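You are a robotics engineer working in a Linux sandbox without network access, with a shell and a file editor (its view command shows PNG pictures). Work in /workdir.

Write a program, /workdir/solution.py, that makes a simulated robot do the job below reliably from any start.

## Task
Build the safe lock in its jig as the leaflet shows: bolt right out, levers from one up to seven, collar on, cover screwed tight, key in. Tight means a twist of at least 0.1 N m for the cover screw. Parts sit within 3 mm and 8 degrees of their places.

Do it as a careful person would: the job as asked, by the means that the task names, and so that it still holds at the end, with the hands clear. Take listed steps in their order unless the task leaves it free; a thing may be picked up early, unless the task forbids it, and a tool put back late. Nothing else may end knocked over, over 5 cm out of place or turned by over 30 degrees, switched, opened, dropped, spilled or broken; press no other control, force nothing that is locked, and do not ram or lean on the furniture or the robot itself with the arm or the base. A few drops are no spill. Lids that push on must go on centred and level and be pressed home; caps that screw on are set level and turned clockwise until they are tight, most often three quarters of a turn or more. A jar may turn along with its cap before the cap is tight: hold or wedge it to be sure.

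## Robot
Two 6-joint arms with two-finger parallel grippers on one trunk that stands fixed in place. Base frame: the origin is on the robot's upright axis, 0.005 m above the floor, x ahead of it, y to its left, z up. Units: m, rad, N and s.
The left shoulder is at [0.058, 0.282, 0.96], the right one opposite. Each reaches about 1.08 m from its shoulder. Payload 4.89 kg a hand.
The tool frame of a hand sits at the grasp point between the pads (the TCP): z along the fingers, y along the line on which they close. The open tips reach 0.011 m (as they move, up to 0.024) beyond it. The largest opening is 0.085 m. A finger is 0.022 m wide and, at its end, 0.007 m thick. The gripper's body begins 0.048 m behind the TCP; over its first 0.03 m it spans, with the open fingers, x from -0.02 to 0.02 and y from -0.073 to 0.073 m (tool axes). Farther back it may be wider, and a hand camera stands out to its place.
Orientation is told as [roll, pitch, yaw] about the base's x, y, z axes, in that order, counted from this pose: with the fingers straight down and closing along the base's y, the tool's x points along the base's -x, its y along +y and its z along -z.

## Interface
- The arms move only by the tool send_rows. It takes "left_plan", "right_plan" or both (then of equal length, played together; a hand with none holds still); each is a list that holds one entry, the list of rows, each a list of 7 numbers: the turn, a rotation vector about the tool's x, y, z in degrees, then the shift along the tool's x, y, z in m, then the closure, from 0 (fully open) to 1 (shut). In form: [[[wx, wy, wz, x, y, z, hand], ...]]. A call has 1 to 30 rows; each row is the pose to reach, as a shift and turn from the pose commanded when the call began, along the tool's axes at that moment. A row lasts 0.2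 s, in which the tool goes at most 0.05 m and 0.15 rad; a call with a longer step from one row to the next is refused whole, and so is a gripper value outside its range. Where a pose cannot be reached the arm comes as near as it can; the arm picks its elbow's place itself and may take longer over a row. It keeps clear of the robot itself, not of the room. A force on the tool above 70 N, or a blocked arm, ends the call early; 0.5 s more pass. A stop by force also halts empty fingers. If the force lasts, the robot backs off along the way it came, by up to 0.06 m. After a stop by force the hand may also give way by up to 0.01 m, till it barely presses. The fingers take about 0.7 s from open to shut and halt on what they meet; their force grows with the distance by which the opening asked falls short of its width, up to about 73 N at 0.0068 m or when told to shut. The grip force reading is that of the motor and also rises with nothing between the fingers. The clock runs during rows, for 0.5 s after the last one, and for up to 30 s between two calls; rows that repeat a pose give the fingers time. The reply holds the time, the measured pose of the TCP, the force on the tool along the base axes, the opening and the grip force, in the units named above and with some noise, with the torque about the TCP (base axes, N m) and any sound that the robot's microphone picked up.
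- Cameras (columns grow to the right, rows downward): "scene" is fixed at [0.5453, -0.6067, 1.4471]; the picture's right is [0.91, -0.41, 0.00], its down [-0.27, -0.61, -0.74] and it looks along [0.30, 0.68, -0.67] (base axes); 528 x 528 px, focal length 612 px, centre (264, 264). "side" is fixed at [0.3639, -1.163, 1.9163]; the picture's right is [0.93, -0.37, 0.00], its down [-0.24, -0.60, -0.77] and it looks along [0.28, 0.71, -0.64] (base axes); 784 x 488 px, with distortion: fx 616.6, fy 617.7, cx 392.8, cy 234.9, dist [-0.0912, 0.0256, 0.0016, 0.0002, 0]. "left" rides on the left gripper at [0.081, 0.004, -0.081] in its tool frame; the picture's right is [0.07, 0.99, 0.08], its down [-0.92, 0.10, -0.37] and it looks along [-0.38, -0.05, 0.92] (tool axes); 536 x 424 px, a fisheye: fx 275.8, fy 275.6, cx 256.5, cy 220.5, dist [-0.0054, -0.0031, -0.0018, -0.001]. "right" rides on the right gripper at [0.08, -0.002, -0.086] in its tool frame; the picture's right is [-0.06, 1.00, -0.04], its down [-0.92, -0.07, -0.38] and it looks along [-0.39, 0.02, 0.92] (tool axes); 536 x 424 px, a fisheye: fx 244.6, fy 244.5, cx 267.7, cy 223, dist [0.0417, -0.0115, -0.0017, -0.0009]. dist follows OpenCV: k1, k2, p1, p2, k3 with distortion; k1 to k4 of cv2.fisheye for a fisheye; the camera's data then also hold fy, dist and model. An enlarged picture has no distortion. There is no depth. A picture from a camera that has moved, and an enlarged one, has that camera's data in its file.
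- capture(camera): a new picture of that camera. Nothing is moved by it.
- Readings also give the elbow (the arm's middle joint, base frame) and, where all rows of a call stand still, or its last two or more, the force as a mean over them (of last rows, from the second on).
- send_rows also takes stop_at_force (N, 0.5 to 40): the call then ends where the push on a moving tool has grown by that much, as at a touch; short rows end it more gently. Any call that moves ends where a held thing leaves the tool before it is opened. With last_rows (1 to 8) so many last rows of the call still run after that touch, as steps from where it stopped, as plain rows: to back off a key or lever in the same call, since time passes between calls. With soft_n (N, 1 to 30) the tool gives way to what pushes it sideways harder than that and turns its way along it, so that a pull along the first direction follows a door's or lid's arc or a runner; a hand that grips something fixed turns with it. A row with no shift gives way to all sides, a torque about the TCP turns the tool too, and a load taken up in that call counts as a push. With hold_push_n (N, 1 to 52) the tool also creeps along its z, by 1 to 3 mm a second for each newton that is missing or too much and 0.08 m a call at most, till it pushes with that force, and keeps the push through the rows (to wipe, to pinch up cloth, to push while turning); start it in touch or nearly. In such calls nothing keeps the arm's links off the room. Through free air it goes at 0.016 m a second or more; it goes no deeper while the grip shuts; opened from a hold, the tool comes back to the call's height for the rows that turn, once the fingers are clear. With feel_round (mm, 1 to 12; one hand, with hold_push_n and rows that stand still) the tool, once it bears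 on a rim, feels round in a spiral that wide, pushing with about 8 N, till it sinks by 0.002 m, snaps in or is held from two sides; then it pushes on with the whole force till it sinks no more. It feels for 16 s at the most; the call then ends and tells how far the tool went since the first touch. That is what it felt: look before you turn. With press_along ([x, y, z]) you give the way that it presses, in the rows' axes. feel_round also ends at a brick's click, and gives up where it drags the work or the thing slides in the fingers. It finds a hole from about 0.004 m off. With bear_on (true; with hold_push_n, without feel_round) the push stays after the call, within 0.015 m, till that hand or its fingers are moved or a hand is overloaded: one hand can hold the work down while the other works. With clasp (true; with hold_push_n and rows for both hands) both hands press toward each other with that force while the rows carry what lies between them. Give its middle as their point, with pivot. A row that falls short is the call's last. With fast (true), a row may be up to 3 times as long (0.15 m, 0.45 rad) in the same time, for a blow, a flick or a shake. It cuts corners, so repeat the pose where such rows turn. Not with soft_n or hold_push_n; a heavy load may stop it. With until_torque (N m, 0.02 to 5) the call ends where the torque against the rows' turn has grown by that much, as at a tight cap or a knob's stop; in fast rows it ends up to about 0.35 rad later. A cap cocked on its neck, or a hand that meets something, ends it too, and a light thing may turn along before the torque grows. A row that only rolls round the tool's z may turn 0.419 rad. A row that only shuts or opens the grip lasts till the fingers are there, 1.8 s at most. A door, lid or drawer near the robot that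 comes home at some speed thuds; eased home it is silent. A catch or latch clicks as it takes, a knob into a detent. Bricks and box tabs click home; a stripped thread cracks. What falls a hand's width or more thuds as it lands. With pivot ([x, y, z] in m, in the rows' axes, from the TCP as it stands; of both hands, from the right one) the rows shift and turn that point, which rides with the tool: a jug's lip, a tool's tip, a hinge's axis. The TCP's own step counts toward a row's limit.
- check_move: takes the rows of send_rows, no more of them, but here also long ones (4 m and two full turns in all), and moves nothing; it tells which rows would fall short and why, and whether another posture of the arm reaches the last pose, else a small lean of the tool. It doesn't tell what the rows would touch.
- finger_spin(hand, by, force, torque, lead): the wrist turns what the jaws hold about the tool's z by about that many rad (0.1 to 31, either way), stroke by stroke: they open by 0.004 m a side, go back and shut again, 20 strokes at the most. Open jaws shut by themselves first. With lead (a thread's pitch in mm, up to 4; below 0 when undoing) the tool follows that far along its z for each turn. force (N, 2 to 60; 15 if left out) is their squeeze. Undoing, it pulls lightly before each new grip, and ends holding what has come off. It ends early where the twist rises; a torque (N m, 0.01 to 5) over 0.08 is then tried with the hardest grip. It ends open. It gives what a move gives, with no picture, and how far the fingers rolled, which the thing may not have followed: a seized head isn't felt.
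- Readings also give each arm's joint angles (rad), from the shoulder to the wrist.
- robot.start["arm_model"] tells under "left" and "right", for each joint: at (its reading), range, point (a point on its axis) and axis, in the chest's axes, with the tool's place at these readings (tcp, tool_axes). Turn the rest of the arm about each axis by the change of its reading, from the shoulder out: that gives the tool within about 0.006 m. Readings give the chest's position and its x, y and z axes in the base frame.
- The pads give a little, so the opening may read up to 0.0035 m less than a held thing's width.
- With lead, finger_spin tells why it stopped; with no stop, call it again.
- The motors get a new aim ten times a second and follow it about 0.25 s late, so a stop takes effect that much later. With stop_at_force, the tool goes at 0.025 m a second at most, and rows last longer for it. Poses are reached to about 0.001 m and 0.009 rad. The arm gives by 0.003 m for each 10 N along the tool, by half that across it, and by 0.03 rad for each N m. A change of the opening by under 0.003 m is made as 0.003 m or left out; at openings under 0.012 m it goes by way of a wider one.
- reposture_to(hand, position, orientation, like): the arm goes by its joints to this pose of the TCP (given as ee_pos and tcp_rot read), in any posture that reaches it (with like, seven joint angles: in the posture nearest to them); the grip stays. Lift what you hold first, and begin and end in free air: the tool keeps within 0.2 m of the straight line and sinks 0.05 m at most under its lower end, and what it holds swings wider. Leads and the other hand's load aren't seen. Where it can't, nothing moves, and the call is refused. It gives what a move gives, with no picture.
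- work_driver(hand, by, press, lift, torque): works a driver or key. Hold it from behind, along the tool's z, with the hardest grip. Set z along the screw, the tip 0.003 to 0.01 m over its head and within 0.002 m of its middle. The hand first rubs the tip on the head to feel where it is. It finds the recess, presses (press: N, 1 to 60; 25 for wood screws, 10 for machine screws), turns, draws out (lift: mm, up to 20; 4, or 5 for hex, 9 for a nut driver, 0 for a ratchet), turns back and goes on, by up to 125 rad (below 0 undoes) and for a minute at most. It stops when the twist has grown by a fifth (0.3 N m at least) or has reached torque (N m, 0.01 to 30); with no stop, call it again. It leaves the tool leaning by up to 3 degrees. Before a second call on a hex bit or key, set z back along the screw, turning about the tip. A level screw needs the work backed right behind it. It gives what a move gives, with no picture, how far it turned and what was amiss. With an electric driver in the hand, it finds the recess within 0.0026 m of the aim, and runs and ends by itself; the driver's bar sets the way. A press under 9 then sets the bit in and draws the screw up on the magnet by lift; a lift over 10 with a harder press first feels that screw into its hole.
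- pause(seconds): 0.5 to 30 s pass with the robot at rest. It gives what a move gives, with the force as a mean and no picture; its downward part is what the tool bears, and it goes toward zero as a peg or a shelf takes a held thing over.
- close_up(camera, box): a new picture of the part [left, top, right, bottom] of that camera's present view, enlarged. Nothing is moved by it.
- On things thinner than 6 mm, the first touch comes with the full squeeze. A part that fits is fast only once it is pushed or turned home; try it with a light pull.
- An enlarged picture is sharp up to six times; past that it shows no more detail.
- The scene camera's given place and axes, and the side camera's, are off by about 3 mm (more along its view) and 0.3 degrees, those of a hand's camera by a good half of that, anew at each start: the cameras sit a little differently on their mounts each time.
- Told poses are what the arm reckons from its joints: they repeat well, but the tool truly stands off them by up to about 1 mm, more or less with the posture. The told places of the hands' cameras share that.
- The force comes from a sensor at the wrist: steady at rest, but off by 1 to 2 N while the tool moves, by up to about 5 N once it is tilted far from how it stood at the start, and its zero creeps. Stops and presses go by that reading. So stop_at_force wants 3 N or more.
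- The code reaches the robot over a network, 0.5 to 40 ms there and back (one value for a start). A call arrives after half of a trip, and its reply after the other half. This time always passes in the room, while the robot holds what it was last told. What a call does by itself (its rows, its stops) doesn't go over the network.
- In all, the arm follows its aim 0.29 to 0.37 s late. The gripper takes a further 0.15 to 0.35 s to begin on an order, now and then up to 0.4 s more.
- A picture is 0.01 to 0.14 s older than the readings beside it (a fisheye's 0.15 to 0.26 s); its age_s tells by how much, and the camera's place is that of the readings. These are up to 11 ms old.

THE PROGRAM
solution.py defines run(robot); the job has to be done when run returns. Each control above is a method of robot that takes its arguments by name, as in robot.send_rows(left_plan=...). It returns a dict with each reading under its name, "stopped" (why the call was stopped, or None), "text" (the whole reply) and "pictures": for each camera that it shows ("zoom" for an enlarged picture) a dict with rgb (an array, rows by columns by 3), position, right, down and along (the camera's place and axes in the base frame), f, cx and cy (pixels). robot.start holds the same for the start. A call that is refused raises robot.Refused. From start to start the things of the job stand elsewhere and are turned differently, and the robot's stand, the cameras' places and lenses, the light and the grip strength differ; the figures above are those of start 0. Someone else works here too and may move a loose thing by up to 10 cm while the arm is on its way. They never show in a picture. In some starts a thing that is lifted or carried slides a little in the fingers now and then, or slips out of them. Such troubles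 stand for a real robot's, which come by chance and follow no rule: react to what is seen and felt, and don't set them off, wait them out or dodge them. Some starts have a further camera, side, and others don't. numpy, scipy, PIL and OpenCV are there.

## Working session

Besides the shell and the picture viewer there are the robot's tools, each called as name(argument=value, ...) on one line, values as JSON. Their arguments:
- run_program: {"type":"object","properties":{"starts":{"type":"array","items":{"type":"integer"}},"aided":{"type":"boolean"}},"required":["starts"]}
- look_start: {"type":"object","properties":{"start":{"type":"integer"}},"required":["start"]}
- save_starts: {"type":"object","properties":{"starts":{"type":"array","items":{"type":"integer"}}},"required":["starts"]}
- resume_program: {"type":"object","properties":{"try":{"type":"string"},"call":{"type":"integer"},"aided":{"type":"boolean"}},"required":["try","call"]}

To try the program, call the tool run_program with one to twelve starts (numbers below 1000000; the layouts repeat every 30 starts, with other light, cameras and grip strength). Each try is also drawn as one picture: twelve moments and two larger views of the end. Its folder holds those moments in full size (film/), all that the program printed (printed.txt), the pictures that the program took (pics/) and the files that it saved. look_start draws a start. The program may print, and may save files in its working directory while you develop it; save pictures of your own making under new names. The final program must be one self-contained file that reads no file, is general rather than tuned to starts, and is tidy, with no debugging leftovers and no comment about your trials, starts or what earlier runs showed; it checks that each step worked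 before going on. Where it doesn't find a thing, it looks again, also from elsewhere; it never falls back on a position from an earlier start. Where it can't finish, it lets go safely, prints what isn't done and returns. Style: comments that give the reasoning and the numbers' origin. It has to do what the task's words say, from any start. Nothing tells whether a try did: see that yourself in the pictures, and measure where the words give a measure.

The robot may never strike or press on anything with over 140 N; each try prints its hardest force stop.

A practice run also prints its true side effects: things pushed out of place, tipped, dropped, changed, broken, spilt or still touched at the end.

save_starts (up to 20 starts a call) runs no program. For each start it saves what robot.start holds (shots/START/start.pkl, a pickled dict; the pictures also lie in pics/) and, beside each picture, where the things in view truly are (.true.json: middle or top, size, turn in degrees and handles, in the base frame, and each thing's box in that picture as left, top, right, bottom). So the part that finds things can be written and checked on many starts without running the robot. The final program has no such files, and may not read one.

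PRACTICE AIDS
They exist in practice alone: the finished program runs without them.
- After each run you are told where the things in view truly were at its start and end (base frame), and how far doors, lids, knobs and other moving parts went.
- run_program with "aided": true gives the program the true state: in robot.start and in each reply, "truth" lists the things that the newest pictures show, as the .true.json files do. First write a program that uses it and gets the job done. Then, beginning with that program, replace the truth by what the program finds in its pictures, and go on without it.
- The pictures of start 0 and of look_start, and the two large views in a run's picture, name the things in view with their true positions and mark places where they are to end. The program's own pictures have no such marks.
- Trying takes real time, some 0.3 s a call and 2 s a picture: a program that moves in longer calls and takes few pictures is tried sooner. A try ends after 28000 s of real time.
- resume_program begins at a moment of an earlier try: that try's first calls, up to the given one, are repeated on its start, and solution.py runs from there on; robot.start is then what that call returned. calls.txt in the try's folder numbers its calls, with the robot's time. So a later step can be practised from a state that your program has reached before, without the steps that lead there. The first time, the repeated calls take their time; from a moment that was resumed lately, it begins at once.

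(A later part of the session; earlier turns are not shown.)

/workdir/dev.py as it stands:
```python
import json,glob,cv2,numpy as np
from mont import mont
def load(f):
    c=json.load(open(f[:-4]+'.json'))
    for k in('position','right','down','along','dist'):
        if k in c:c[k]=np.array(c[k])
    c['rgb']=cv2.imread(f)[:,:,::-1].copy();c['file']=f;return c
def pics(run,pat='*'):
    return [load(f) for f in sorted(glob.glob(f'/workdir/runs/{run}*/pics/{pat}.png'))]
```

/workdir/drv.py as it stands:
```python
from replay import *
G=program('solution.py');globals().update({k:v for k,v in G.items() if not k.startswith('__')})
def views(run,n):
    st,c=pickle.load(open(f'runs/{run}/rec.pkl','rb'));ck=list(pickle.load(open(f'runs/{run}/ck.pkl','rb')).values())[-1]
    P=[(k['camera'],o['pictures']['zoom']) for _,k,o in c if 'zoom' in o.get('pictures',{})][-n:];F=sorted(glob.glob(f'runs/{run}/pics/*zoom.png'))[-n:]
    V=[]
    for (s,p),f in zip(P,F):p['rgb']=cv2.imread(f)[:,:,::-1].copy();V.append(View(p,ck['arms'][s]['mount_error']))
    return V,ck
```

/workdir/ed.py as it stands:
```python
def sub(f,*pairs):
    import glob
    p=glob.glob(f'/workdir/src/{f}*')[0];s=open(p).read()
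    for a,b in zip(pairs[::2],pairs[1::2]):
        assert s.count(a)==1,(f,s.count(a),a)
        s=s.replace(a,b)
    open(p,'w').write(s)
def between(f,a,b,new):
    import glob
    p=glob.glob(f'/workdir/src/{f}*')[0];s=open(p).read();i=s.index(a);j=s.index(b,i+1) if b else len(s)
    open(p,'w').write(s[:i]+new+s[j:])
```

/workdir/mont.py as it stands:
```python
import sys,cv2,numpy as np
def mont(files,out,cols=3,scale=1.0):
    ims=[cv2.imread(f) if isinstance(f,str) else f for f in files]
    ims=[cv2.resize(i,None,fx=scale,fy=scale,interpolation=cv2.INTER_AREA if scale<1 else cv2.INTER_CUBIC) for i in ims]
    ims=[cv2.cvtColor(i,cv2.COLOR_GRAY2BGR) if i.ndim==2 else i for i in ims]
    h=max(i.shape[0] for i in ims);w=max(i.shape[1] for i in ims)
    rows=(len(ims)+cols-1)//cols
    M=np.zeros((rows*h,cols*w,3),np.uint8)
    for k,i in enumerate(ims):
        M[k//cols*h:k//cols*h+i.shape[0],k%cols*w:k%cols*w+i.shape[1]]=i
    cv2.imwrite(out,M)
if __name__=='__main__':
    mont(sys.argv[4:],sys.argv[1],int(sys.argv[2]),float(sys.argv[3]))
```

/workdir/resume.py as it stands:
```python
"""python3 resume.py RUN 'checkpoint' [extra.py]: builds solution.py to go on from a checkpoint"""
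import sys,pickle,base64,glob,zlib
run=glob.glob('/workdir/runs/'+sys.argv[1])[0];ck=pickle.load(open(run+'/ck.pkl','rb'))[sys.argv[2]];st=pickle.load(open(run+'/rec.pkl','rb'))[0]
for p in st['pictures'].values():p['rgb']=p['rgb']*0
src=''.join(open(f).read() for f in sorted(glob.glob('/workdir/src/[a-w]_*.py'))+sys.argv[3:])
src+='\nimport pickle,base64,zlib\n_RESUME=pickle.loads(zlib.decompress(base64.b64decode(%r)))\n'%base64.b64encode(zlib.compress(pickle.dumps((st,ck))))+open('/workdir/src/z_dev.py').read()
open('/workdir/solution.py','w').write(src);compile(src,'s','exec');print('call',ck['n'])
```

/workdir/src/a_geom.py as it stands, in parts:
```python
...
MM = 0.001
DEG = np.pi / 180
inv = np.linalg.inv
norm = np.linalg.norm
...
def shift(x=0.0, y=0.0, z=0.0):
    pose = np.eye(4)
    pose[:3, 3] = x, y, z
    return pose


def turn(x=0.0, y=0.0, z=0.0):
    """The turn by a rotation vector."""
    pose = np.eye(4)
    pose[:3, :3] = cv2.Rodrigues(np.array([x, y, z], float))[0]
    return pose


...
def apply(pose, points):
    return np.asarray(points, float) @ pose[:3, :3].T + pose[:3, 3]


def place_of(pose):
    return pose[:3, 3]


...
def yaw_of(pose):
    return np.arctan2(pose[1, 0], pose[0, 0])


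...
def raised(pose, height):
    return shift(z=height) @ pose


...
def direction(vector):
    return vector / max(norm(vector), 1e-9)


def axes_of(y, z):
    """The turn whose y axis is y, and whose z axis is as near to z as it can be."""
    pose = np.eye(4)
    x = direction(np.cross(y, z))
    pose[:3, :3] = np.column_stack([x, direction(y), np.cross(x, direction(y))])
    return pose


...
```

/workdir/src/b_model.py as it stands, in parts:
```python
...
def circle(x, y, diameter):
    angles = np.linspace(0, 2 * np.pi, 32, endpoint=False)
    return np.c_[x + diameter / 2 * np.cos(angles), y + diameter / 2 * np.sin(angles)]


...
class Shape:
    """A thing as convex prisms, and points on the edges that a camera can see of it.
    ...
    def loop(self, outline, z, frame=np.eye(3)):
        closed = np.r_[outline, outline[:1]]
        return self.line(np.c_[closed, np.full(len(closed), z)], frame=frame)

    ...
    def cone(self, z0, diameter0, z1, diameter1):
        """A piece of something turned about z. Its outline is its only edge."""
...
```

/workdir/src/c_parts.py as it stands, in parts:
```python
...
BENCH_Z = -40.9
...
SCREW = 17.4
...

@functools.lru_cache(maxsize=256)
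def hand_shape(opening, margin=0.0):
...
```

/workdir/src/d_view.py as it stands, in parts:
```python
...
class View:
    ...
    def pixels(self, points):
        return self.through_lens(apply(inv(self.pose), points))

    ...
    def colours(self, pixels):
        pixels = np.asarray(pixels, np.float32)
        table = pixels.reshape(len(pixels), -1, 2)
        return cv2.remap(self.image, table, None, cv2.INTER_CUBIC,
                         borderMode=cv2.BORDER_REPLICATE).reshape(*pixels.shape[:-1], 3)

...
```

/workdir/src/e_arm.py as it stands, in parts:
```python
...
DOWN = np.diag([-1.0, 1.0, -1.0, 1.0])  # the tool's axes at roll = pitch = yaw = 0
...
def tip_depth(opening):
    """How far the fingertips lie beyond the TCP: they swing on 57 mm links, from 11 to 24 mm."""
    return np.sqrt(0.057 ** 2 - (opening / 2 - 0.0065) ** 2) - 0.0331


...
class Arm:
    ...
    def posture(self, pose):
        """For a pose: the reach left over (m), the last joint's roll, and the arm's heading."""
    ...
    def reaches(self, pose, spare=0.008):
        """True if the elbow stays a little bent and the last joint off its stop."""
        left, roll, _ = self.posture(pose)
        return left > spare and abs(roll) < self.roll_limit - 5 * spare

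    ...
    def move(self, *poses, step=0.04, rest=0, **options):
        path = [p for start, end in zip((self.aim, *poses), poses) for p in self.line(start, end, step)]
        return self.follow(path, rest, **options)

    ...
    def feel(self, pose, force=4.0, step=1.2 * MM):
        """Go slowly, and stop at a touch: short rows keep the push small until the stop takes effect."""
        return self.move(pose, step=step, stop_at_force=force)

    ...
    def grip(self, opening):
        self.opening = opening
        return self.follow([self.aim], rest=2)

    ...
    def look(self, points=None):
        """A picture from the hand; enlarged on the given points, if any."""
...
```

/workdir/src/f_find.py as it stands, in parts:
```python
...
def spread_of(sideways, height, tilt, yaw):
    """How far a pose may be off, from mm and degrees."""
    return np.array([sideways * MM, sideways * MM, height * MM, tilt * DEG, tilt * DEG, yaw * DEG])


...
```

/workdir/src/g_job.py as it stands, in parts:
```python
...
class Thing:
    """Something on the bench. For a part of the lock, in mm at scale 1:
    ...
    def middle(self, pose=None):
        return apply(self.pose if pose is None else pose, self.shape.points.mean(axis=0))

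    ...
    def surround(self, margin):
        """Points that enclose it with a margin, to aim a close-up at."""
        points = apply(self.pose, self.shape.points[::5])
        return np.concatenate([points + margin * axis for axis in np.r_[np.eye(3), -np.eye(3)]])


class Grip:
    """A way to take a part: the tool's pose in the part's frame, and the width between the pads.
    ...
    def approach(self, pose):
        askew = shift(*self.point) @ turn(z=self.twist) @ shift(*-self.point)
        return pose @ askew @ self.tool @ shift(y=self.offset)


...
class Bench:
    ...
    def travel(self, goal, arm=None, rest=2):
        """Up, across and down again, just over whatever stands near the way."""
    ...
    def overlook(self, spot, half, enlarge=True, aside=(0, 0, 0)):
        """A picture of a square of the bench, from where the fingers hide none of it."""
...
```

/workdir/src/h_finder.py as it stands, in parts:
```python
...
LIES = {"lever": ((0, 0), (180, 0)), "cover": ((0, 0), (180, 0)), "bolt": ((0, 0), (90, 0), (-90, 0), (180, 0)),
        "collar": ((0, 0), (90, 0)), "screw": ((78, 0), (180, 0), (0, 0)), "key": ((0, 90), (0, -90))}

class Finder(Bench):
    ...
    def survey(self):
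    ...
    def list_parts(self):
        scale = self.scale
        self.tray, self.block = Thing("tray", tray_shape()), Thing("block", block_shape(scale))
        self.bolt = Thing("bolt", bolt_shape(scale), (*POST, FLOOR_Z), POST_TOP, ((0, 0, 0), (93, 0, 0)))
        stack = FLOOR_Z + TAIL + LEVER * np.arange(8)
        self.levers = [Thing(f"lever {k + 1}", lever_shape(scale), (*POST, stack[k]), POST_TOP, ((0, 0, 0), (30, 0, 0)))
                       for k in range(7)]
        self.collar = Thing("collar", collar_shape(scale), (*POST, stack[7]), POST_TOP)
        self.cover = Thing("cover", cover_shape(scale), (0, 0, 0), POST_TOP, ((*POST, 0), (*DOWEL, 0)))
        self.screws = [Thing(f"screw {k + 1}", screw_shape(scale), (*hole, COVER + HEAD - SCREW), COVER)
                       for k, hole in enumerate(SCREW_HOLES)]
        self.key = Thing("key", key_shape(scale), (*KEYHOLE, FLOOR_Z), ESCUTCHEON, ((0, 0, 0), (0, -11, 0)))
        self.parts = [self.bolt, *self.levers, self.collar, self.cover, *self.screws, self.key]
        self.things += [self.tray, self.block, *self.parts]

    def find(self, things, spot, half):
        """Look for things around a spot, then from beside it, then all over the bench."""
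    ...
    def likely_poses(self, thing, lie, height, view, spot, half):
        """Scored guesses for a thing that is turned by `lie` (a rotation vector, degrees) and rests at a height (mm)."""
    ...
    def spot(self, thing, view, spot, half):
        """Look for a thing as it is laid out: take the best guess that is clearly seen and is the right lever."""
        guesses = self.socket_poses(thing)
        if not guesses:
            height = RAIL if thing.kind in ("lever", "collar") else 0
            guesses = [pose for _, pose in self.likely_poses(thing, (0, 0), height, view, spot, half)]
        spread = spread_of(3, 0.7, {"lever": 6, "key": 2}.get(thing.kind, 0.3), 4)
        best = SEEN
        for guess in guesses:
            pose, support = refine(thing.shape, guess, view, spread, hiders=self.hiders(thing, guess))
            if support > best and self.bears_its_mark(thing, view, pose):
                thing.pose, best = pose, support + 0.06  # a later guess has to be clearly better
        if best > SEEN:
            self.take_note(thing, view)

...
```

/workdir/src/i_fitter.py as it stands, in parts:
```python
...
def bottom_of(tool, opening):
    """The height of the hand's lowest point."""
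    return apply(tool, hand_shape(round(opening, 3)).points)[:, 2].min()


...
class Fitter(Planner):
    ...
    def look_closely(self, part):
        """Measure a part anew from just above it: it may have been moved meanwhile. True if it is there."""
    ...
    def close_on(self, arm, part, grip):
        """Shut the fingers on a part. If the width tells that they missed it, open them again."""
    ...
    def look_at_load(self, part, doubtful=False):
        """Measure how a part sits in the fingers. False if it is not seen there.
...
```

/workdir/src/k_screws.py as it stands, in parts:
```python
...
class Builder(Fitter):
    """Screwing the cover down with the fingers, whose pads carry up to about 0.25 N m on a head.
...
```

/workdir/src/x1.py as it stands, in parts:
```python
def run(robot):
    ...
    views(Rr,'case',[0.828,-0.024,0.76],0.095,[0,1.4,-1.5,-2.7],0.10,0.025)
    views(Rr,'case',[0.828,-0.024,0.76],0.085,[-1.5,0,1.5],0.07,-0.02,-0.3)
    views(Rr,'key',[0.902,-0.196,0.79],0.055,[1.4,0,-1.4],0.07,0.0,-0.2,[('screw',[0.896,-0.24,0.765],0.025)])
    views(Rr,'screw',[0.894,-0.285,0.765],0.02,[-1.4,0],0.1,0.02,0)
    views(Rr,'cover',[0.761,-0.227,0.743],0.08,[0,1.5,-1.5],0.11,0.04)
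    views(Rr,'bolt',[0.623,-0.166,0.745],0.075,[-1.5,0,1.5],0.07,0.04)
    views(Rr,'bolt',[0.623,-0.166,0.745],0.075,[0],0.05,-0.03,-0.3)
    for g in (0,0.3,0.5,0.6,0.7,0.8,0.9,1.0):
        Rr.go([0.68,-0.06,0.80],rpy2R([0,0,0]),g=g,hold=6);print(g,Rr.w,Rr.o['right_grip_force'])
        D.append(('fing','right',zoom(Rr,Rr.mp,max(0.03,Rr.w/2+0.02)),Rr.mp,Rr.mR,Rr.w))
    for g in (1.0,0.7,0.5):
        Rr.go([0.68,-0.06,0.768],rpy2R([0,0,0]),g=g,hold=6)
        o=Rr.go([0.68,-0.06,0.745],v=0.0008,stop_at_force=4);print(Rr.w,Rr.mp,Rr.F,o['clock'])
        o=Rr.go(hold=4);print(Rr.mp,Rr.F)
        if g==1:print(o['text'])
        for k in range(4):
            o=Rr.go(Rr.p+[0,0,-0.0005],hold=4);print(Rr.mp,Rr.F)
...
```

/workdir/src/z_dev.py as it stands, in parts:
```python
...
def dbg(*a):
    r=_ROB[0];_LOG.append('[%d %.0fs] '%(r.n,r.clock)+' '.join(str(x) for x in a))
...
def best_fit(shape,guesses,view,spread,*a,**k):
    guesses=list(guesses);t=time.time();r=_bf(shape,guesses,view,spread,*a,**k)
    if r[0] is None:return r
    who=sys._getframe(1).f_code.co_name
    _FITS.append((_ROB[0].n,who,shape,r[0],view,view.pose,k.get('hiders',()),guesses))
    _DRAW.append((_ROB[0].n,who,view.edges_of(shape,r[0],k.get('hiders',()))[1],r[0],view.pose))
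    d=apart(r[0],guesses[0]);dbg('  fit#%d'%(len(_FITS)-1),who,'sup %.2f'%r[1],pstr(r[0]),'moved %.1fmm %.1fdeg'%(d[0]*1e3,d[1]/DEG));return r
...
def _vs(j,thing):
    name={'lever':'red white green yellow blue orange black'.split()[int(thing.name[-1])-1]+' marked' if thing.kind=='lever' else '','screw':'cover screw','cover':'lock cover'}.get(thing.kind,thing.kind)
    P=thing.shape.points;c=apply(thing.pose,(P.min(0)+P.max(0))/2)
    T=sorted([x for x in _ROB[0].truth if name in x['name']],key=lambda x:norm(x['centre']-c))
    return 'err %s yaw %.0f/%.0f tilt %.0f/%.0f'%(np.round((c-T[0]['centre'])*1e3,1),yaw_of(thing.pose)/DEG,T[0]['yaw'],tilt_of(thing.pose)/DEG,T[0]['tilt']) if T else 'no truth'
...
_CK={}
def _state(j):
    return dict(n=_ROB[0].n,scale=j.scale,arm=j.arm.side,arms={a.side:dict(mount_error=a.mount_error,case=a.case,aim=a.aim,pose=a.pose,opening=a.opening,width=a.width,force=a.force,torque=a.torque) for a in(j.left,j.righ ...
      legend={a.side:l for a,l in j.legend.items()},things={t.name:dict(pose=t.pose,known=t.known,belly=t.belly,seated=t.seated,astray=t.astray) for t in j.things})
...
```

View /workdir/v/drv12.png

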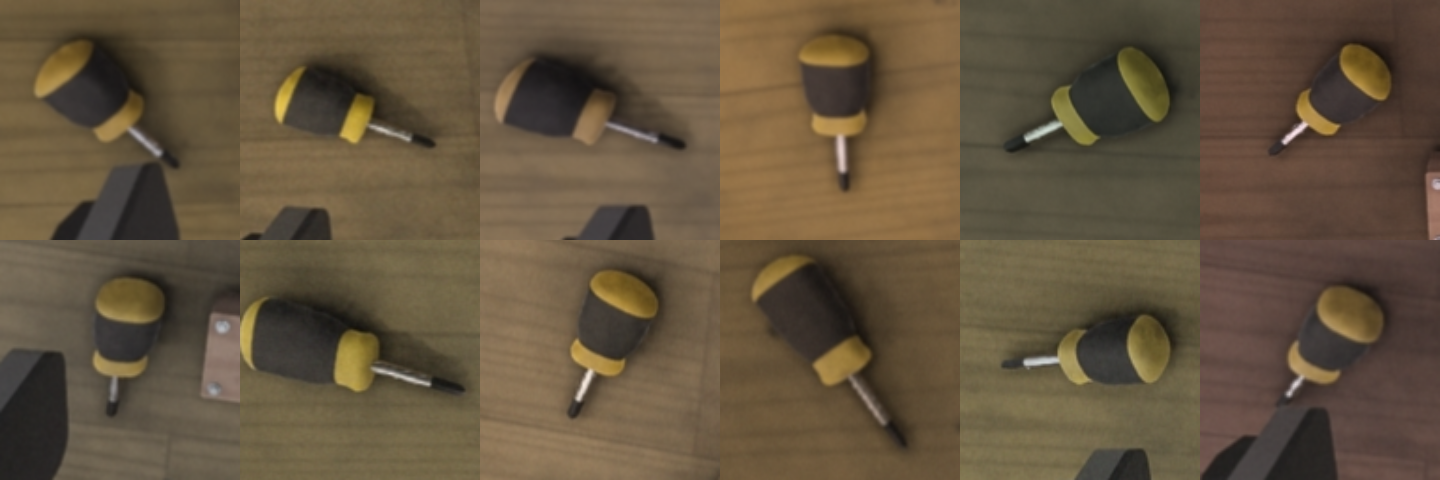

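```bash
cd /workdir && cat meas.py | head -60; cat > d1.py <<'E'
from drv import *
V,ck=views('021_start1',3)
scale=ck['scale'];top=ck['things']['jig']['pose'][2,3]+BENCH_Z*scale*MM;print(scale,top)
def tri(pxs):
    def res(p):return np.concatenate([V[i].pixels(p)-np.array(q)*536/520 for i,q in pxs.items()])
    r=least_squares(res,[.83,-.37,.75]);return r.x,r.fun
# tip, end of black part, shank root, rear
for n,p in dict(tip={0:(322,461),1:(908-520,461),2:(1391-1040,284)},black={0:(310,423),1:(883-520,429),2:(1283-1040,160)}).items():
    x,f=tri(p);print(n,np.round(x*1e3,1),round((x[2]-top)*1e3,1),np.round(f,1))
for v in V:print(place_of(v.pose),v.lens['f'])
st=pickle.load(open('runs/021_start1/rec.pkl','rb'))[0];print(st['arm_model']['right']['range'])
E
python3 d1.py
```

```text
import pickle
from dev import *
for f in('a_geom','b_model','d_view'):exec(open(f'src/{f}.py').read())
np.set_printoptions(suppress=True,precision=3,linewidth=160)
def ortho(v,T,x0,x1,y0,y1,z,res=0.15,s=1.0,grid=5):
    X,Y=np.meshgrid(np.arange(x0,x1,res),np.arange(y1,y0,-res))
    im=v.colours(v.pixels(apply(T,np.stack([X,Y,X*0+z],-1)*MM*s)))
    im=(255*(np.clip(im,0,255)/255)**0.7).astype(np.uint8)[:,:,::-1].copy()
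    if grid:
      for x in range(int(np.ceil(x0/grid))*grid,int(x1),grid):
        for y in range(int(np.ceil(y0/grid))*grid,int(y1),grid):
            u,w=int(round((x-x0)/res)),int(round((y1-y)/res));cv2.circle(im,(u,w),1 if x%10==0 and y%10==0 else 0,(255,0,255),-1)
            if x%10==0:cv2.putText(im,str(x),(u-8,10),0,0.35,(0,255,255))
            if y%10==0:cv2.putText(im,str(y),(0,w+3),0,0.35,(0,255,255))
    return im
def overlay(v,items,k=1,hiders=()):
    im=cv2.resize((255*(v.lens['rgb'][:,:,::-1]/255)**0.7).astype(np.uint8),None,fx=k,fy=k,interpolation=cv2.INTER_CUBIC)
    for sh,T in items:
        p,px,n=v.edges_of(sh,T,hiders)
        for q in (px+0.5)*k-0.5: cv2.circle(im,tuple(int(round(a)) for a in q),0 if k==1 else 1,(255,0,255),-1)
    return im
def curve(views,T,fn,p0,reach=2.0,hiders=(),s=1.0):
    """free-parameter fit of a curve fn(p)->(N,3) mm"""
    p=np.array(p0,float)
    for r in(reach,reach/2,reach/4,0.3,0.3):
        J=[];O=[];W=[];S=[]
        for v in views:
            P=fn(p);a=apply(T,P*MM*s);ok=v.shows(a,hiders)
            px=v.pixels(a);t=np.gradient(px,axis=0);t/=norm(t,axis=1)[:,None]+1e-9;n=t[:,::-1]*(1,-1)
            if ok.sum()<3:continue
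            k=v.lens['f']/norm(a.mean(0)-place_of(v.pose))*MM;w=max(0.7,0.4*r*k)
            o,ww=v.steps_across(px[ok],n[ok],np.ceil(2.5*w))
            J.append(np.array([((v.pixels(apply(T,fn(p+d)*MM*s))-px)*n).sum(1)[ok]/1e-3 for d in np.eye(len(p))*1e-3]).T);O.append(o);W.append(ww);S.append(np.full(ok.sum(),w))
        J,O,W,S=map(np.concatenate,(J,O,W,S));d=np.zeros(len(p));i=np.arange(len(J))
        for _ in range(8):
            b=W*np.exp(-.5*((O-(J@d)[:,None])/S[:,None])**2);c=b.argmax(1);t=b[i,c]
            d=np.linalg.solve(J.T@(J*t[:,None])+np.eye(len(p))*.1,J.T@(t*O[i,c]))
        p+=d
    return p,round(t.mean(),2)
def circ(p): return np.c_[circle(p[0],p[1],p[3]),np.full(32,p[2])]
def poly(c,z,n=12,trim=.1):
    c=np.asarray(c,float);t=np.linspace(trim,1-trim,n)[:,None]
    q=np.concatenate([c[i]*(1-t)+c[(i+1)%len(c)]*t for i in range(len(c))]);return np.c_[q,np.full(len(q),z)]
def rect(p): return poly(oblong(*p[:4]),p[4],30)
D=pickle.load(open('D0.pkl','rb'))
def ba(views,fn,p0,sig,reach=2.0,hid=None,verbose=True):
    """fn(p)->(list of (N,3) world curves, camera correction)"""
    names=list(p0);x0=np.array([p0[k] for k in names],float);x=x0.copy();sg=np.array([sig.get(k,3.) for k in names])
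    f=lambda x:fn(dict(zip(names,x)))
    for r in(reach,reach,reach/2,reach/4,0.4,0.3,0.3):
        J=[];O=[];W=[];S=[]
        cs,C=f(x);a=np.concatenate(cs);alt=[f(x+d) for d in np.eye(len(x))*1e-3]
        for v in views:
            v.pose=v.told@C
            ok=v.shows(a,hid(dict(zip(names,x))) if hid else ())
            px=v.pixels(a);t=np.concatenate([np.gradient(v.pixels(c),axis=0) for c in cs]);t/=norm(t,axis=1)[:,None]+1e-9;n=t[:,::-1]*(1,-1)
            if ok.sum()<3:continue
            k=v.lens['f']/norm(a.mean(0)-place_of(v.pose))*MM;w=max(0.6,0.4*r*k)
            o,ww=v.steps_across(px[ok],n[ok],np.ceil(2.5*w))
            J.append(np.array([((v.through_lens(apply(inv(v.told@C2),np.concatenate(c2)))-px)*n).sum(1)[ok]/1e-3 for c2,C2 in alt]).T);O.append(o);W.append(ww);S.append(np.full(ok.sum(),w))
0.986910423890486 0.7349584382344116
tip [ 872.  -358.3  740. ] 5.0 [-0.  -0.2  1.4  1.4 -0.4 -0.3]
black [ 857.4 -363.   744.6] 9.7 [-0.1 -2.1 -1.7  1.2  0.5  0.3]
[ 0.79 -0.37  0.94] 700.7
[ 0.79 -0.27  0.9 ] 493.3
[ 0.79 -0.27  0.9 ] 1887.7
[[-2.96706, 2.96706], [-1.65806, 1.95477], [0.0, 0.0], [0.03491, 2.86234], [-1.15192, 4.76475], [-2.96706, 2.96706], [-3.05433, 3.05433]]
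```

```bash
cd /workdir && cat >> d1.py <<'E'
def ortho(v,T,x0,x1,y0,y1,res,s):
    X,Y=np.meshgrid(np.arange(x0,x1,res),np.arange(y1,y0,-res))
    im=v.colours(v.pixels(apply(T,np.stack([X,Y,X*0],-1)*MM*s)))
    im=(255*(np.clip(im*1.5,0,255)/255)**0.8).astype(np.uint8)[:,:,::-1].copy()
    for x in range(int(np.ceil(x0/5))*5,int(x1),5):
        for y in range(int(np.ceil(y0/5))*5,int(y1),5):
            u,w=int(round((x-x0)/res)),int(round((y1-y)/res));cv2.circle(im,(u,w),1,(255,0,255),-1)
            if x%10==0:cv2.putText(im,str(x),(u-8,10),0,0.35,(0,255,255))
            if y%10==0:cv2.putText(im,str(y),(0,w+3),0,0.35,(0,255,255))
    return im
tip=tri({0:(322,461),1:(908-520,461),2:(1391-1040,284)})[0]
r2,f=tri({0:((150+274)/2,(213+160)/2),1:((636+772)/2-520,(248+198)/2)});print(r2,f,(r2[2]-top)*1e3,norm(r2-tip)/scale)
r1,f=tri({0:((219+305)/2,(326+290)/2),1:((756+839)/2-520,(350+310)/2)});print(r1,f,(r1[2]-top)*1e3,norm(r1-tip)/scale)
a=direction(r2-tip);print(np.arcsin(a[2])/DEG)
ims=[]
for v in V:
    z=place_of(v.pose)-r1;y=direction(np.cross(z,a));T=shift(*tip);T[:3,:3]=np.c_[a,y,np.cross(a,y)];print(apply(inv(T),place_of(v.pose)))
    ims.append(ortho(v,T,-4,100,-21,21,.125,scale))
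mont(ims,'v/o.png',1)
E
python3 d1.py | tail -6
```

```text
[ 0.8  -0.39  0.76] [ 0.11 -1.96 -0.12  2.2 ] 20.52117580668156 0.08483636137579495
[ 0.82 -0.38  0.75] [-0.01 -2.47  0.01  2.85] 15.324214801170521 0.05346142804779164
10.65715162783755
[ 0.12 -0.    0.18]
[ 0.07 -0.    0.19]
[ 0.07 -0.    0.19]
```

View /workdir/v/o.png

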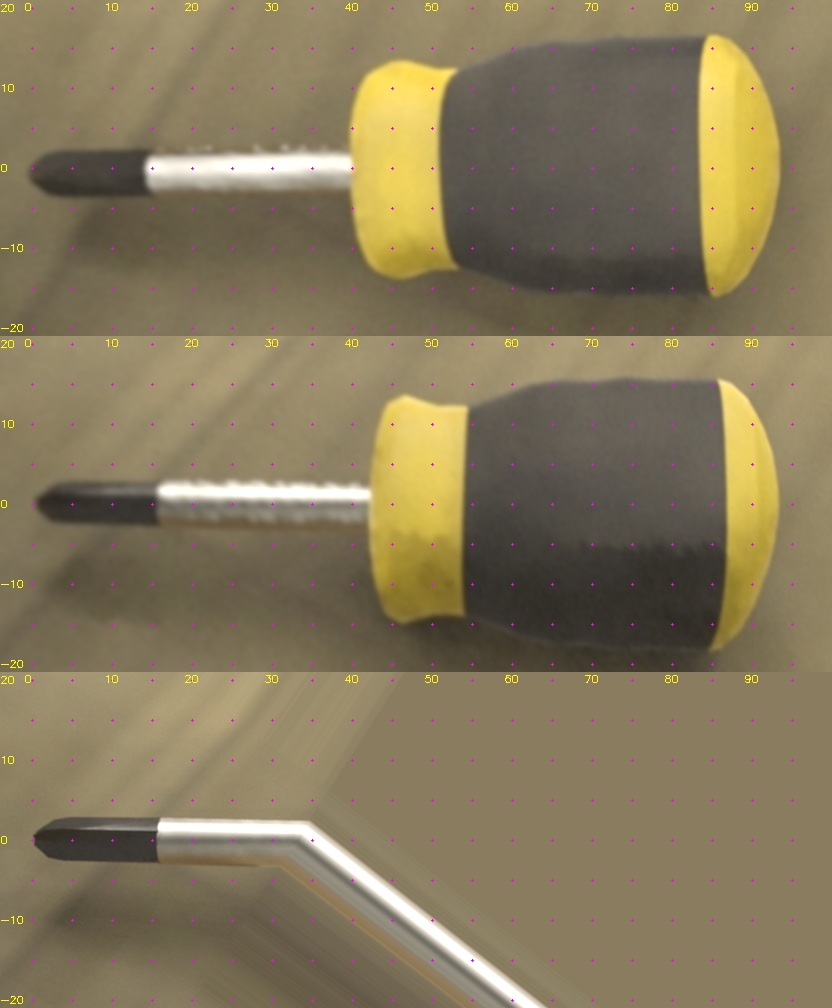

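```bash
cd /workdir
python3 - <<'E'
from ed import *
sub('c_','''@functools.lru_cache(maxsize=256)''','''def driver_shape(scale):
    """The stubby screwdriver. Its frame lies at its tip."""
    shape = Shape(scale, 0.6).cone(0, 1.2, 3.5, 5.4).cone(3.5, 5.4, 15.3, 5.4).loop(circle(0, 0, 5.4), 15.3)
    shape.spacing = 1.5
    shape.cone(15.3, 5.4, 42, 5.4)
    handle = ((42, 21), (43.2, 25.5), (46, 27.7), (50, 25.6), (53.5, 25), (63, 31), (85, 32.8), (89, 26), (92, 11))
    for front, rear in zip(handle, handle[1:]):
        shape.cone(*front, *rear)
    for z, diameter in (handle[0], handle[4], handle[6]):  # its front, and the borders of its dark band
        shape.loop(circle(0, 0, diameter), z)
    return shape


@functools.lru_cache(maxsize=256)''')
sub('h_','''"key": ((0, 90), (0, -90))}''','''"key": ((0, 90), (0, -90)),
        "driver": ((0, -85),)}''',
'''        self.things += [self.tray, self.block, *self.parts]''','''        self.driver = Thing("driver", driver_shape(scale))
        self.things += [self.tray, self.block, self.driver, *self.parts]''',
'''self.likely_poses(thing, (0, 0), height, view, spot, half)]
        spread = spread_of(3, 0.7, {"lever": 6, "key": 2}''','''self.likely_poses(thing, LIES[thing.kind][0], height, view, spot, half)]
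        spread = spread_of(3, 0.7, {"lever": 6, "key": 2, "driver": 3}''')
E
cat > src/x_drv.py <<'E'
def _tr(j,name='cover screw'):
    j.robot.close_up(camera='scene',box=[0,0,528,528]) if 0 else j.arm.look()
    return [(np.round(np.array(t['centre'])*1e3),t['yaw'],t['tilt']) for t in _ROB[0].truth if name in t['name']]
def run(robot):
    j=Builder(robot);j.survey();d=j.driver
    j.find([d],apply(j.jig.pose,(0.35,0,0)),0.14)
    a=j.arm
    vs=[j.overlook(d.middle(),.07,aside=s) for s in ((0,-.07,-.03),(0,.07,-.03))]
    for _ in range(2):d.pose,s=best_fit(d.shape,[d.pose],vs[0],spread_of(3,3,5,5),more_views=vs[1:])
    dbg('driver',apply(d.pose,[(0,0,0),(0,0,.074)])[:,2]*1e3-j.top*1e3,_vs(j,d))
    z=d.pose[:3,2];d.pose=shift(*place_of(d.pose))@axes_of(np.cross(z,(0,0,1)),z)
    dbg(d.pose)
    w=32*j.unit
    g=Grip(np.array([-11*MM,0,66*j.unit]),np.pi,w,5*MM,-60*DEG,axes=axes_of(np.array([0,1.,0]),np.array([1.,0,0])))
    tool=g.approach(d.pose);dbg(g.tool,tool,a.posture(tool),bottom_of(tool,g.opening)-j.top,[a.posture(d.pose@turn(z=r*DEG)@g.tool)[1] for r in(-10,10)])
    if not a.reaches(tool):return
    a.opening=g.opening;j.travel(raised(tool,.045))
    j.look_closely(d)
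    dbg(a.feel(tool,step=2.5*MM));dbg(j.close_on(a,d,g));a.grip(0.0);dbg(a.width,a.reply['right_grip_force']);a.hold=a.width
    a.move(raised(tool,.06),step=.01,rest=2);j.look_at_load(d,True)
    s=j.screws[0];head=apply(s.pose,(0,0,SCREW*j.unit))
    def tl(p,yaw):
        up=turn(*np.zeros(3));h=inv(d.in_hand);h=turn(z=-yaw_of(h@DOWN))@h
        return shift(*p)@turn(z=yaw)@h
    dbg([(y,np.round(a.posture(tl(head,y*DEG)),2)) for y in range(-150,180,30)])
    j.travel(raised(tl(head,1.2),.006));j.look_at_load(d,True)
    a.look(s.surround(.01));dbg(_tr(j))
    _CK['hover']=_state(j);_CK['hover']['things']['driver'].update(in_hand=d.in_hand,width=w)
E
python3 resume.py 018_start1 'after screw 2' src/x_drv.py; python3 - <<'E'
import os;os.chdir('/workdir');import sys;sys.path.insert(0,'.')
from drv import *
P=turn(0,-85*DEG);z=P[:3,2];P=axes_of(np.cross(z,(0,0,1)),z)
print(P)
for yaw in(0,np.pi):
  for p in (-60,60):
    g=Grip(np.array([-11*MM,0,.066]),yaw,.032,5*MM,p*DEG,axes=axes_of(np.array([0,1.,0]),np.array([1.,0,0])))
    print(yaw,p,'tip in tool',place_of(inv(g.tool))*1e3,'axis',inv(g.tool)[:3,2],apply(inv(g.tool),(0,0,.074))*1e3,tip_depth(.032),bottom_of(raised(P,.01)@g.tool,.042))
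E
```

```text
call 245
[[ 0.09  0.   -1.    0.  ]
 [ 0.    1.    0.    0.  ]
 [ 1.   -0.    0.09  0.  ]
 [ 0.    0.    0.    1.  ]]
0 -60 tip in tool [-35.54   0.    78.79] axis [ 0.5   0.   -0.87] [ 1.46  0.   14.71] 0.023102757939446356 0.0015192729231533857
0 60 tip in tool [-30.46   0.   -35.52] axis [0.5  0.   0.87] [ 6.54  0.   28.56] 0.023102757939446356 0.0021424197941119112
3.141592653589793 -60 tip in tool [ 30.46  -0.   -35.52] axis [-0.5   0.    0.87] [-6.54  0.   28.56] 0.023102757939446356 -0.025779668979650595
3.141592653589793 60 tip in tool [35.54 -0.   78.79] axis [-0.5   0.   -0.87] [-1.46  0.   14.71] 0.023102757939446356 0.00623917348921817
```

```bash
cd /workdir && sed -i 's/5\*MM,-60\*DEG/5*MM,60*DEG/' src/x_drv.py && python3 resume.py 018_start1 'after screw 2' src/x_drv.py
```

```text
call 245
```

resume_program(try="018_start1", call=245, aided=true)

```text
start 1: the program ran to its end; ended at 450 s after 22 calls; force stops 0; side effects: lever driver is still touched; picture: runs/022_start1/film.png
truly, at the start (base frame, m): red marked lever middle [0.861, 0.138, 0.754], turned -95.0 degrees; white marked lever middle [0.804, 0.142, 0.754], turned -97.0 degrees; green marked lever middle [0.874, 0.225, 0.754], turned -96.0 degrees; yellow marked lever middle [0.761, 0.238, 0.754], turned -99.0 degrees; blue marked lever middle [0.924, 0.201, 0.753], turned -99.0 degrees; orange marked lever middle [0.813, 0.231, 0.754], turned -97.0 degrees; black marked lever middle [0.758, 0.141, 0.754], turned -85.0 degrees; lever collar middle [0.921, 0.137, 0.755], turned -95.0 degrees; lock bolt middle [0.641, -0.224, 0.746], turned -103.0 degrees; lock cover middle [0.752, -0.252, 0.742], turned 79.0 degrees; safe key middle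 [0.916, -0.231, 0.784], turned -95.0 degrees; cover screw middle [0.907, -0.274, 0.762], turned -95.0 degrees; cover screw middle [0.904, -0.317, 0.762], turned -95.0 degrees
truly, at the end (base frame, m): lock bolt middle [0.857, -0.07, 0.762], turned -95.0 degrees; lock cover middle [0.851, -0.053, 0.782], turned -95.0 degrees; safe key middle [0.916, -0.231, 0.784], turned -95.0 degrees; cover screw middle [0.826, -0.003, 0.779], turned 70.0 degrees; cover screw middle [0.876, -0.103, 0.779], turned 160.0 degrees; stubby screwdriver middle [0.822, -0.015, 0.844], turned -112.0 degrees; leaflet middle [1.092, -0.091, 0.866], turned -93.0 degrees
```

```bash
cd /workdir && cat runs/022_start1/log.txt | cut -c1-420; cat fits.py; ls runs/022_start1/pics
```

```text
[3 414s] spotted driver None 0.6s
[3 414s]   fit#0 _sp sup 0.69 (870.8 -358.6 741.8 y16.5 t81.4) moved 0.0mm 0.0deg
[9 421s]   fit#1 run sup 0.55 (871.4 -357.7 740.6 y16.8 t82.4) moved 1.6mm 1.4deg
[9 421s]   fit#2 run sup 0.55 (871.4 -357.6 740.6 y20.2 t82.5) moved 0.0mm 0.4deg
[9 421s] driver [ 5.68 15.39] err [ 1.4 -1.1 -4.4] yaw 20/25 tilt 82/0
[9 421s] [[ 0.12 -0.41 -0.9   0.87]
 [ 0.05  0.91 -0.41 -0.36]
 [ 0.99  0.    0.13  0.74]
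 [ 0.    0.    0.    1.  ]]
[9 421s] [[ 0.87  0.   -0.5   0.01]
 [-0.   -1.   -0.    0.  ]
 [-0.5   0.   -0.87  0.09]
 [ 0.    0.    0.    1.  ]] [[ 0.56  0.41  0.72  0.8 ]
 [ 0.25 -0.91  0.33 -0.39]
 [ 0.79  0.   -0.61  0.76]
 [ 0.    0.    0.    1.  ]] (0.3279895884400884, -2.621601735725391, -0.33095446785223165) 0.005070301365748597 [-2.717060614822305, -2.5224559517890492]
[12 429s]   fit#3 look_closely sup 0.44 (871.1 -357.9 740.7 y22.9 t82.5) moved 0.4mm 1.4deg
[13 433s] None
[14 435s] gripped driver width 33.5 of 31.6 21.0 [-1.42 -1.41  0.55]
[14 435s] True
[15 436s] 0.0335 35.3
[17 438s]   fit#4 look_at_load sup 0.46 (870.5 -358.2 802.0 y29.7 t81.2) moved 2.4mm 1.4deg
[17 438s]   fit#5 look_at_load sup 0.52 (869.3 -358.6 781.8 y25.4 t69.1) moved 18.2mm 13.3deg
[17 438s] in hand driver [-15.66  -0.1    9.22] [  0.91 -13.23  -0.76] w 33.5
[17 438s] [(-150, array([-0.04, -2.99,  0.36])), (-120, array([-0.03, -2.52,  0.4 ])), (-90, array([ 0.01, -2.01,  0.43])), (-60, array([ 0.05, -1.47,  0.43])), (-30, array([ 0.09, -0.91,  0.41])), (0, array([ 0.11, -0.35,  0.37])), (30, array([0.12, 0.2 , 0.32])), (60, array([0.1 , 0.75, 0.27])), (90, array([0.07, 1.31, 0.25])), (120, array([0.03, 1.85, 0.26])), (150, array([-0.01,  2.36,  0.28]))]
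[20 449s]   fit#6 look_at_load sup 0.51 (824.0 -9.4 794.7 y-110.2 t3.5) moved 5.1mm 3.6deg
[20 449s]   fit#7 look_at_load sup 0.57 (819.4 -21.1 795.8 y-110.4 t15.1) moved 17.7mm 15.1deg
[20 449s] in hand driver [16.19 -0.34 -7.17] [-0.12 15.09  0.12] w 33.5
[22 449s] [(array([826.,  -3., 779.]), 70.0, 0), (array([ 876., -103.,  779.]), 160.0, 0)]
[22 449s] END scale 0.986910423890486
"""python3 fits.py RUN out.png cols size i j k ...: overlays of logged fits"""
import sys,pickle,glob,os,cv2,numpy as np
from mont import mont
def draw(run,ids,size):
    run=glob.glob('/workdir/runs/'+run)[0];F=pickle.load(open(run+'/fits.pkl','rb'));st,calls=pickle.load(open(run+'/rec.pkl','rb'))
    files=sorted(glob.glob(run+'/pics/*.png'),key=lambda f:int(os.path.basename(f).split('_')[0]))
    nums=[i+1 for i,c in enumerate(calls) for _ in c[2].get('pictures',{})];files=dict(zip(nums,files[len(files)-len(nums):]))
    out=[]
    for i in ids:
        if i.startswith('c'):n,who,px=int(i[1:]),'',[]
        else:n,who,px=F[int(i)][:3]
        im=cv2.imread(files[n]);k=size/max(im.shape)
        im=cv2.resize((255*(im/255)**0.75).astype(np.uint8),None,fx=k,fy=k,interpolation=cv2.INTER_AREA if k<1 else cv2.INTER_CUBIC)
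        for q in px:
            u,v=np.round((q+.5)*k-.5).astype(int);im[v:v+1,u:u+1]=(255,0,255)
            if size>300:cv2.circle(im,(int(u),int(v)),1,(255,0,255),-1)
        cv2.putText(im,'%s %s'%(i,who),(2,12),0,.4,(0,255,255));out.append(im)
    return out
if __name__=='__main__':
    mont(draw(sys.argv[1],sys.argv[5:],int(sys.argv[4])),sys.argv[2],int(sys.argv[3]))
285_zoom.json
285_zoom.png
288_zoom.json
288_zoom.png
291_zoom.json
291_zoom.png
294_zoom.json
294_zoom.png
297_zoom.json
297_zoom.png
303_zoom.json
303_zoom.png
306_zoom.json
306_zoom.png
307_zoom.json
307_zoom.png
308_right.json
308_right.png
```

```bash
cd /workdir && python3 fits.py 022_start1 v/o.png 3 480 3 4 7 c20 c21 c22
```

```text
(no output)
```

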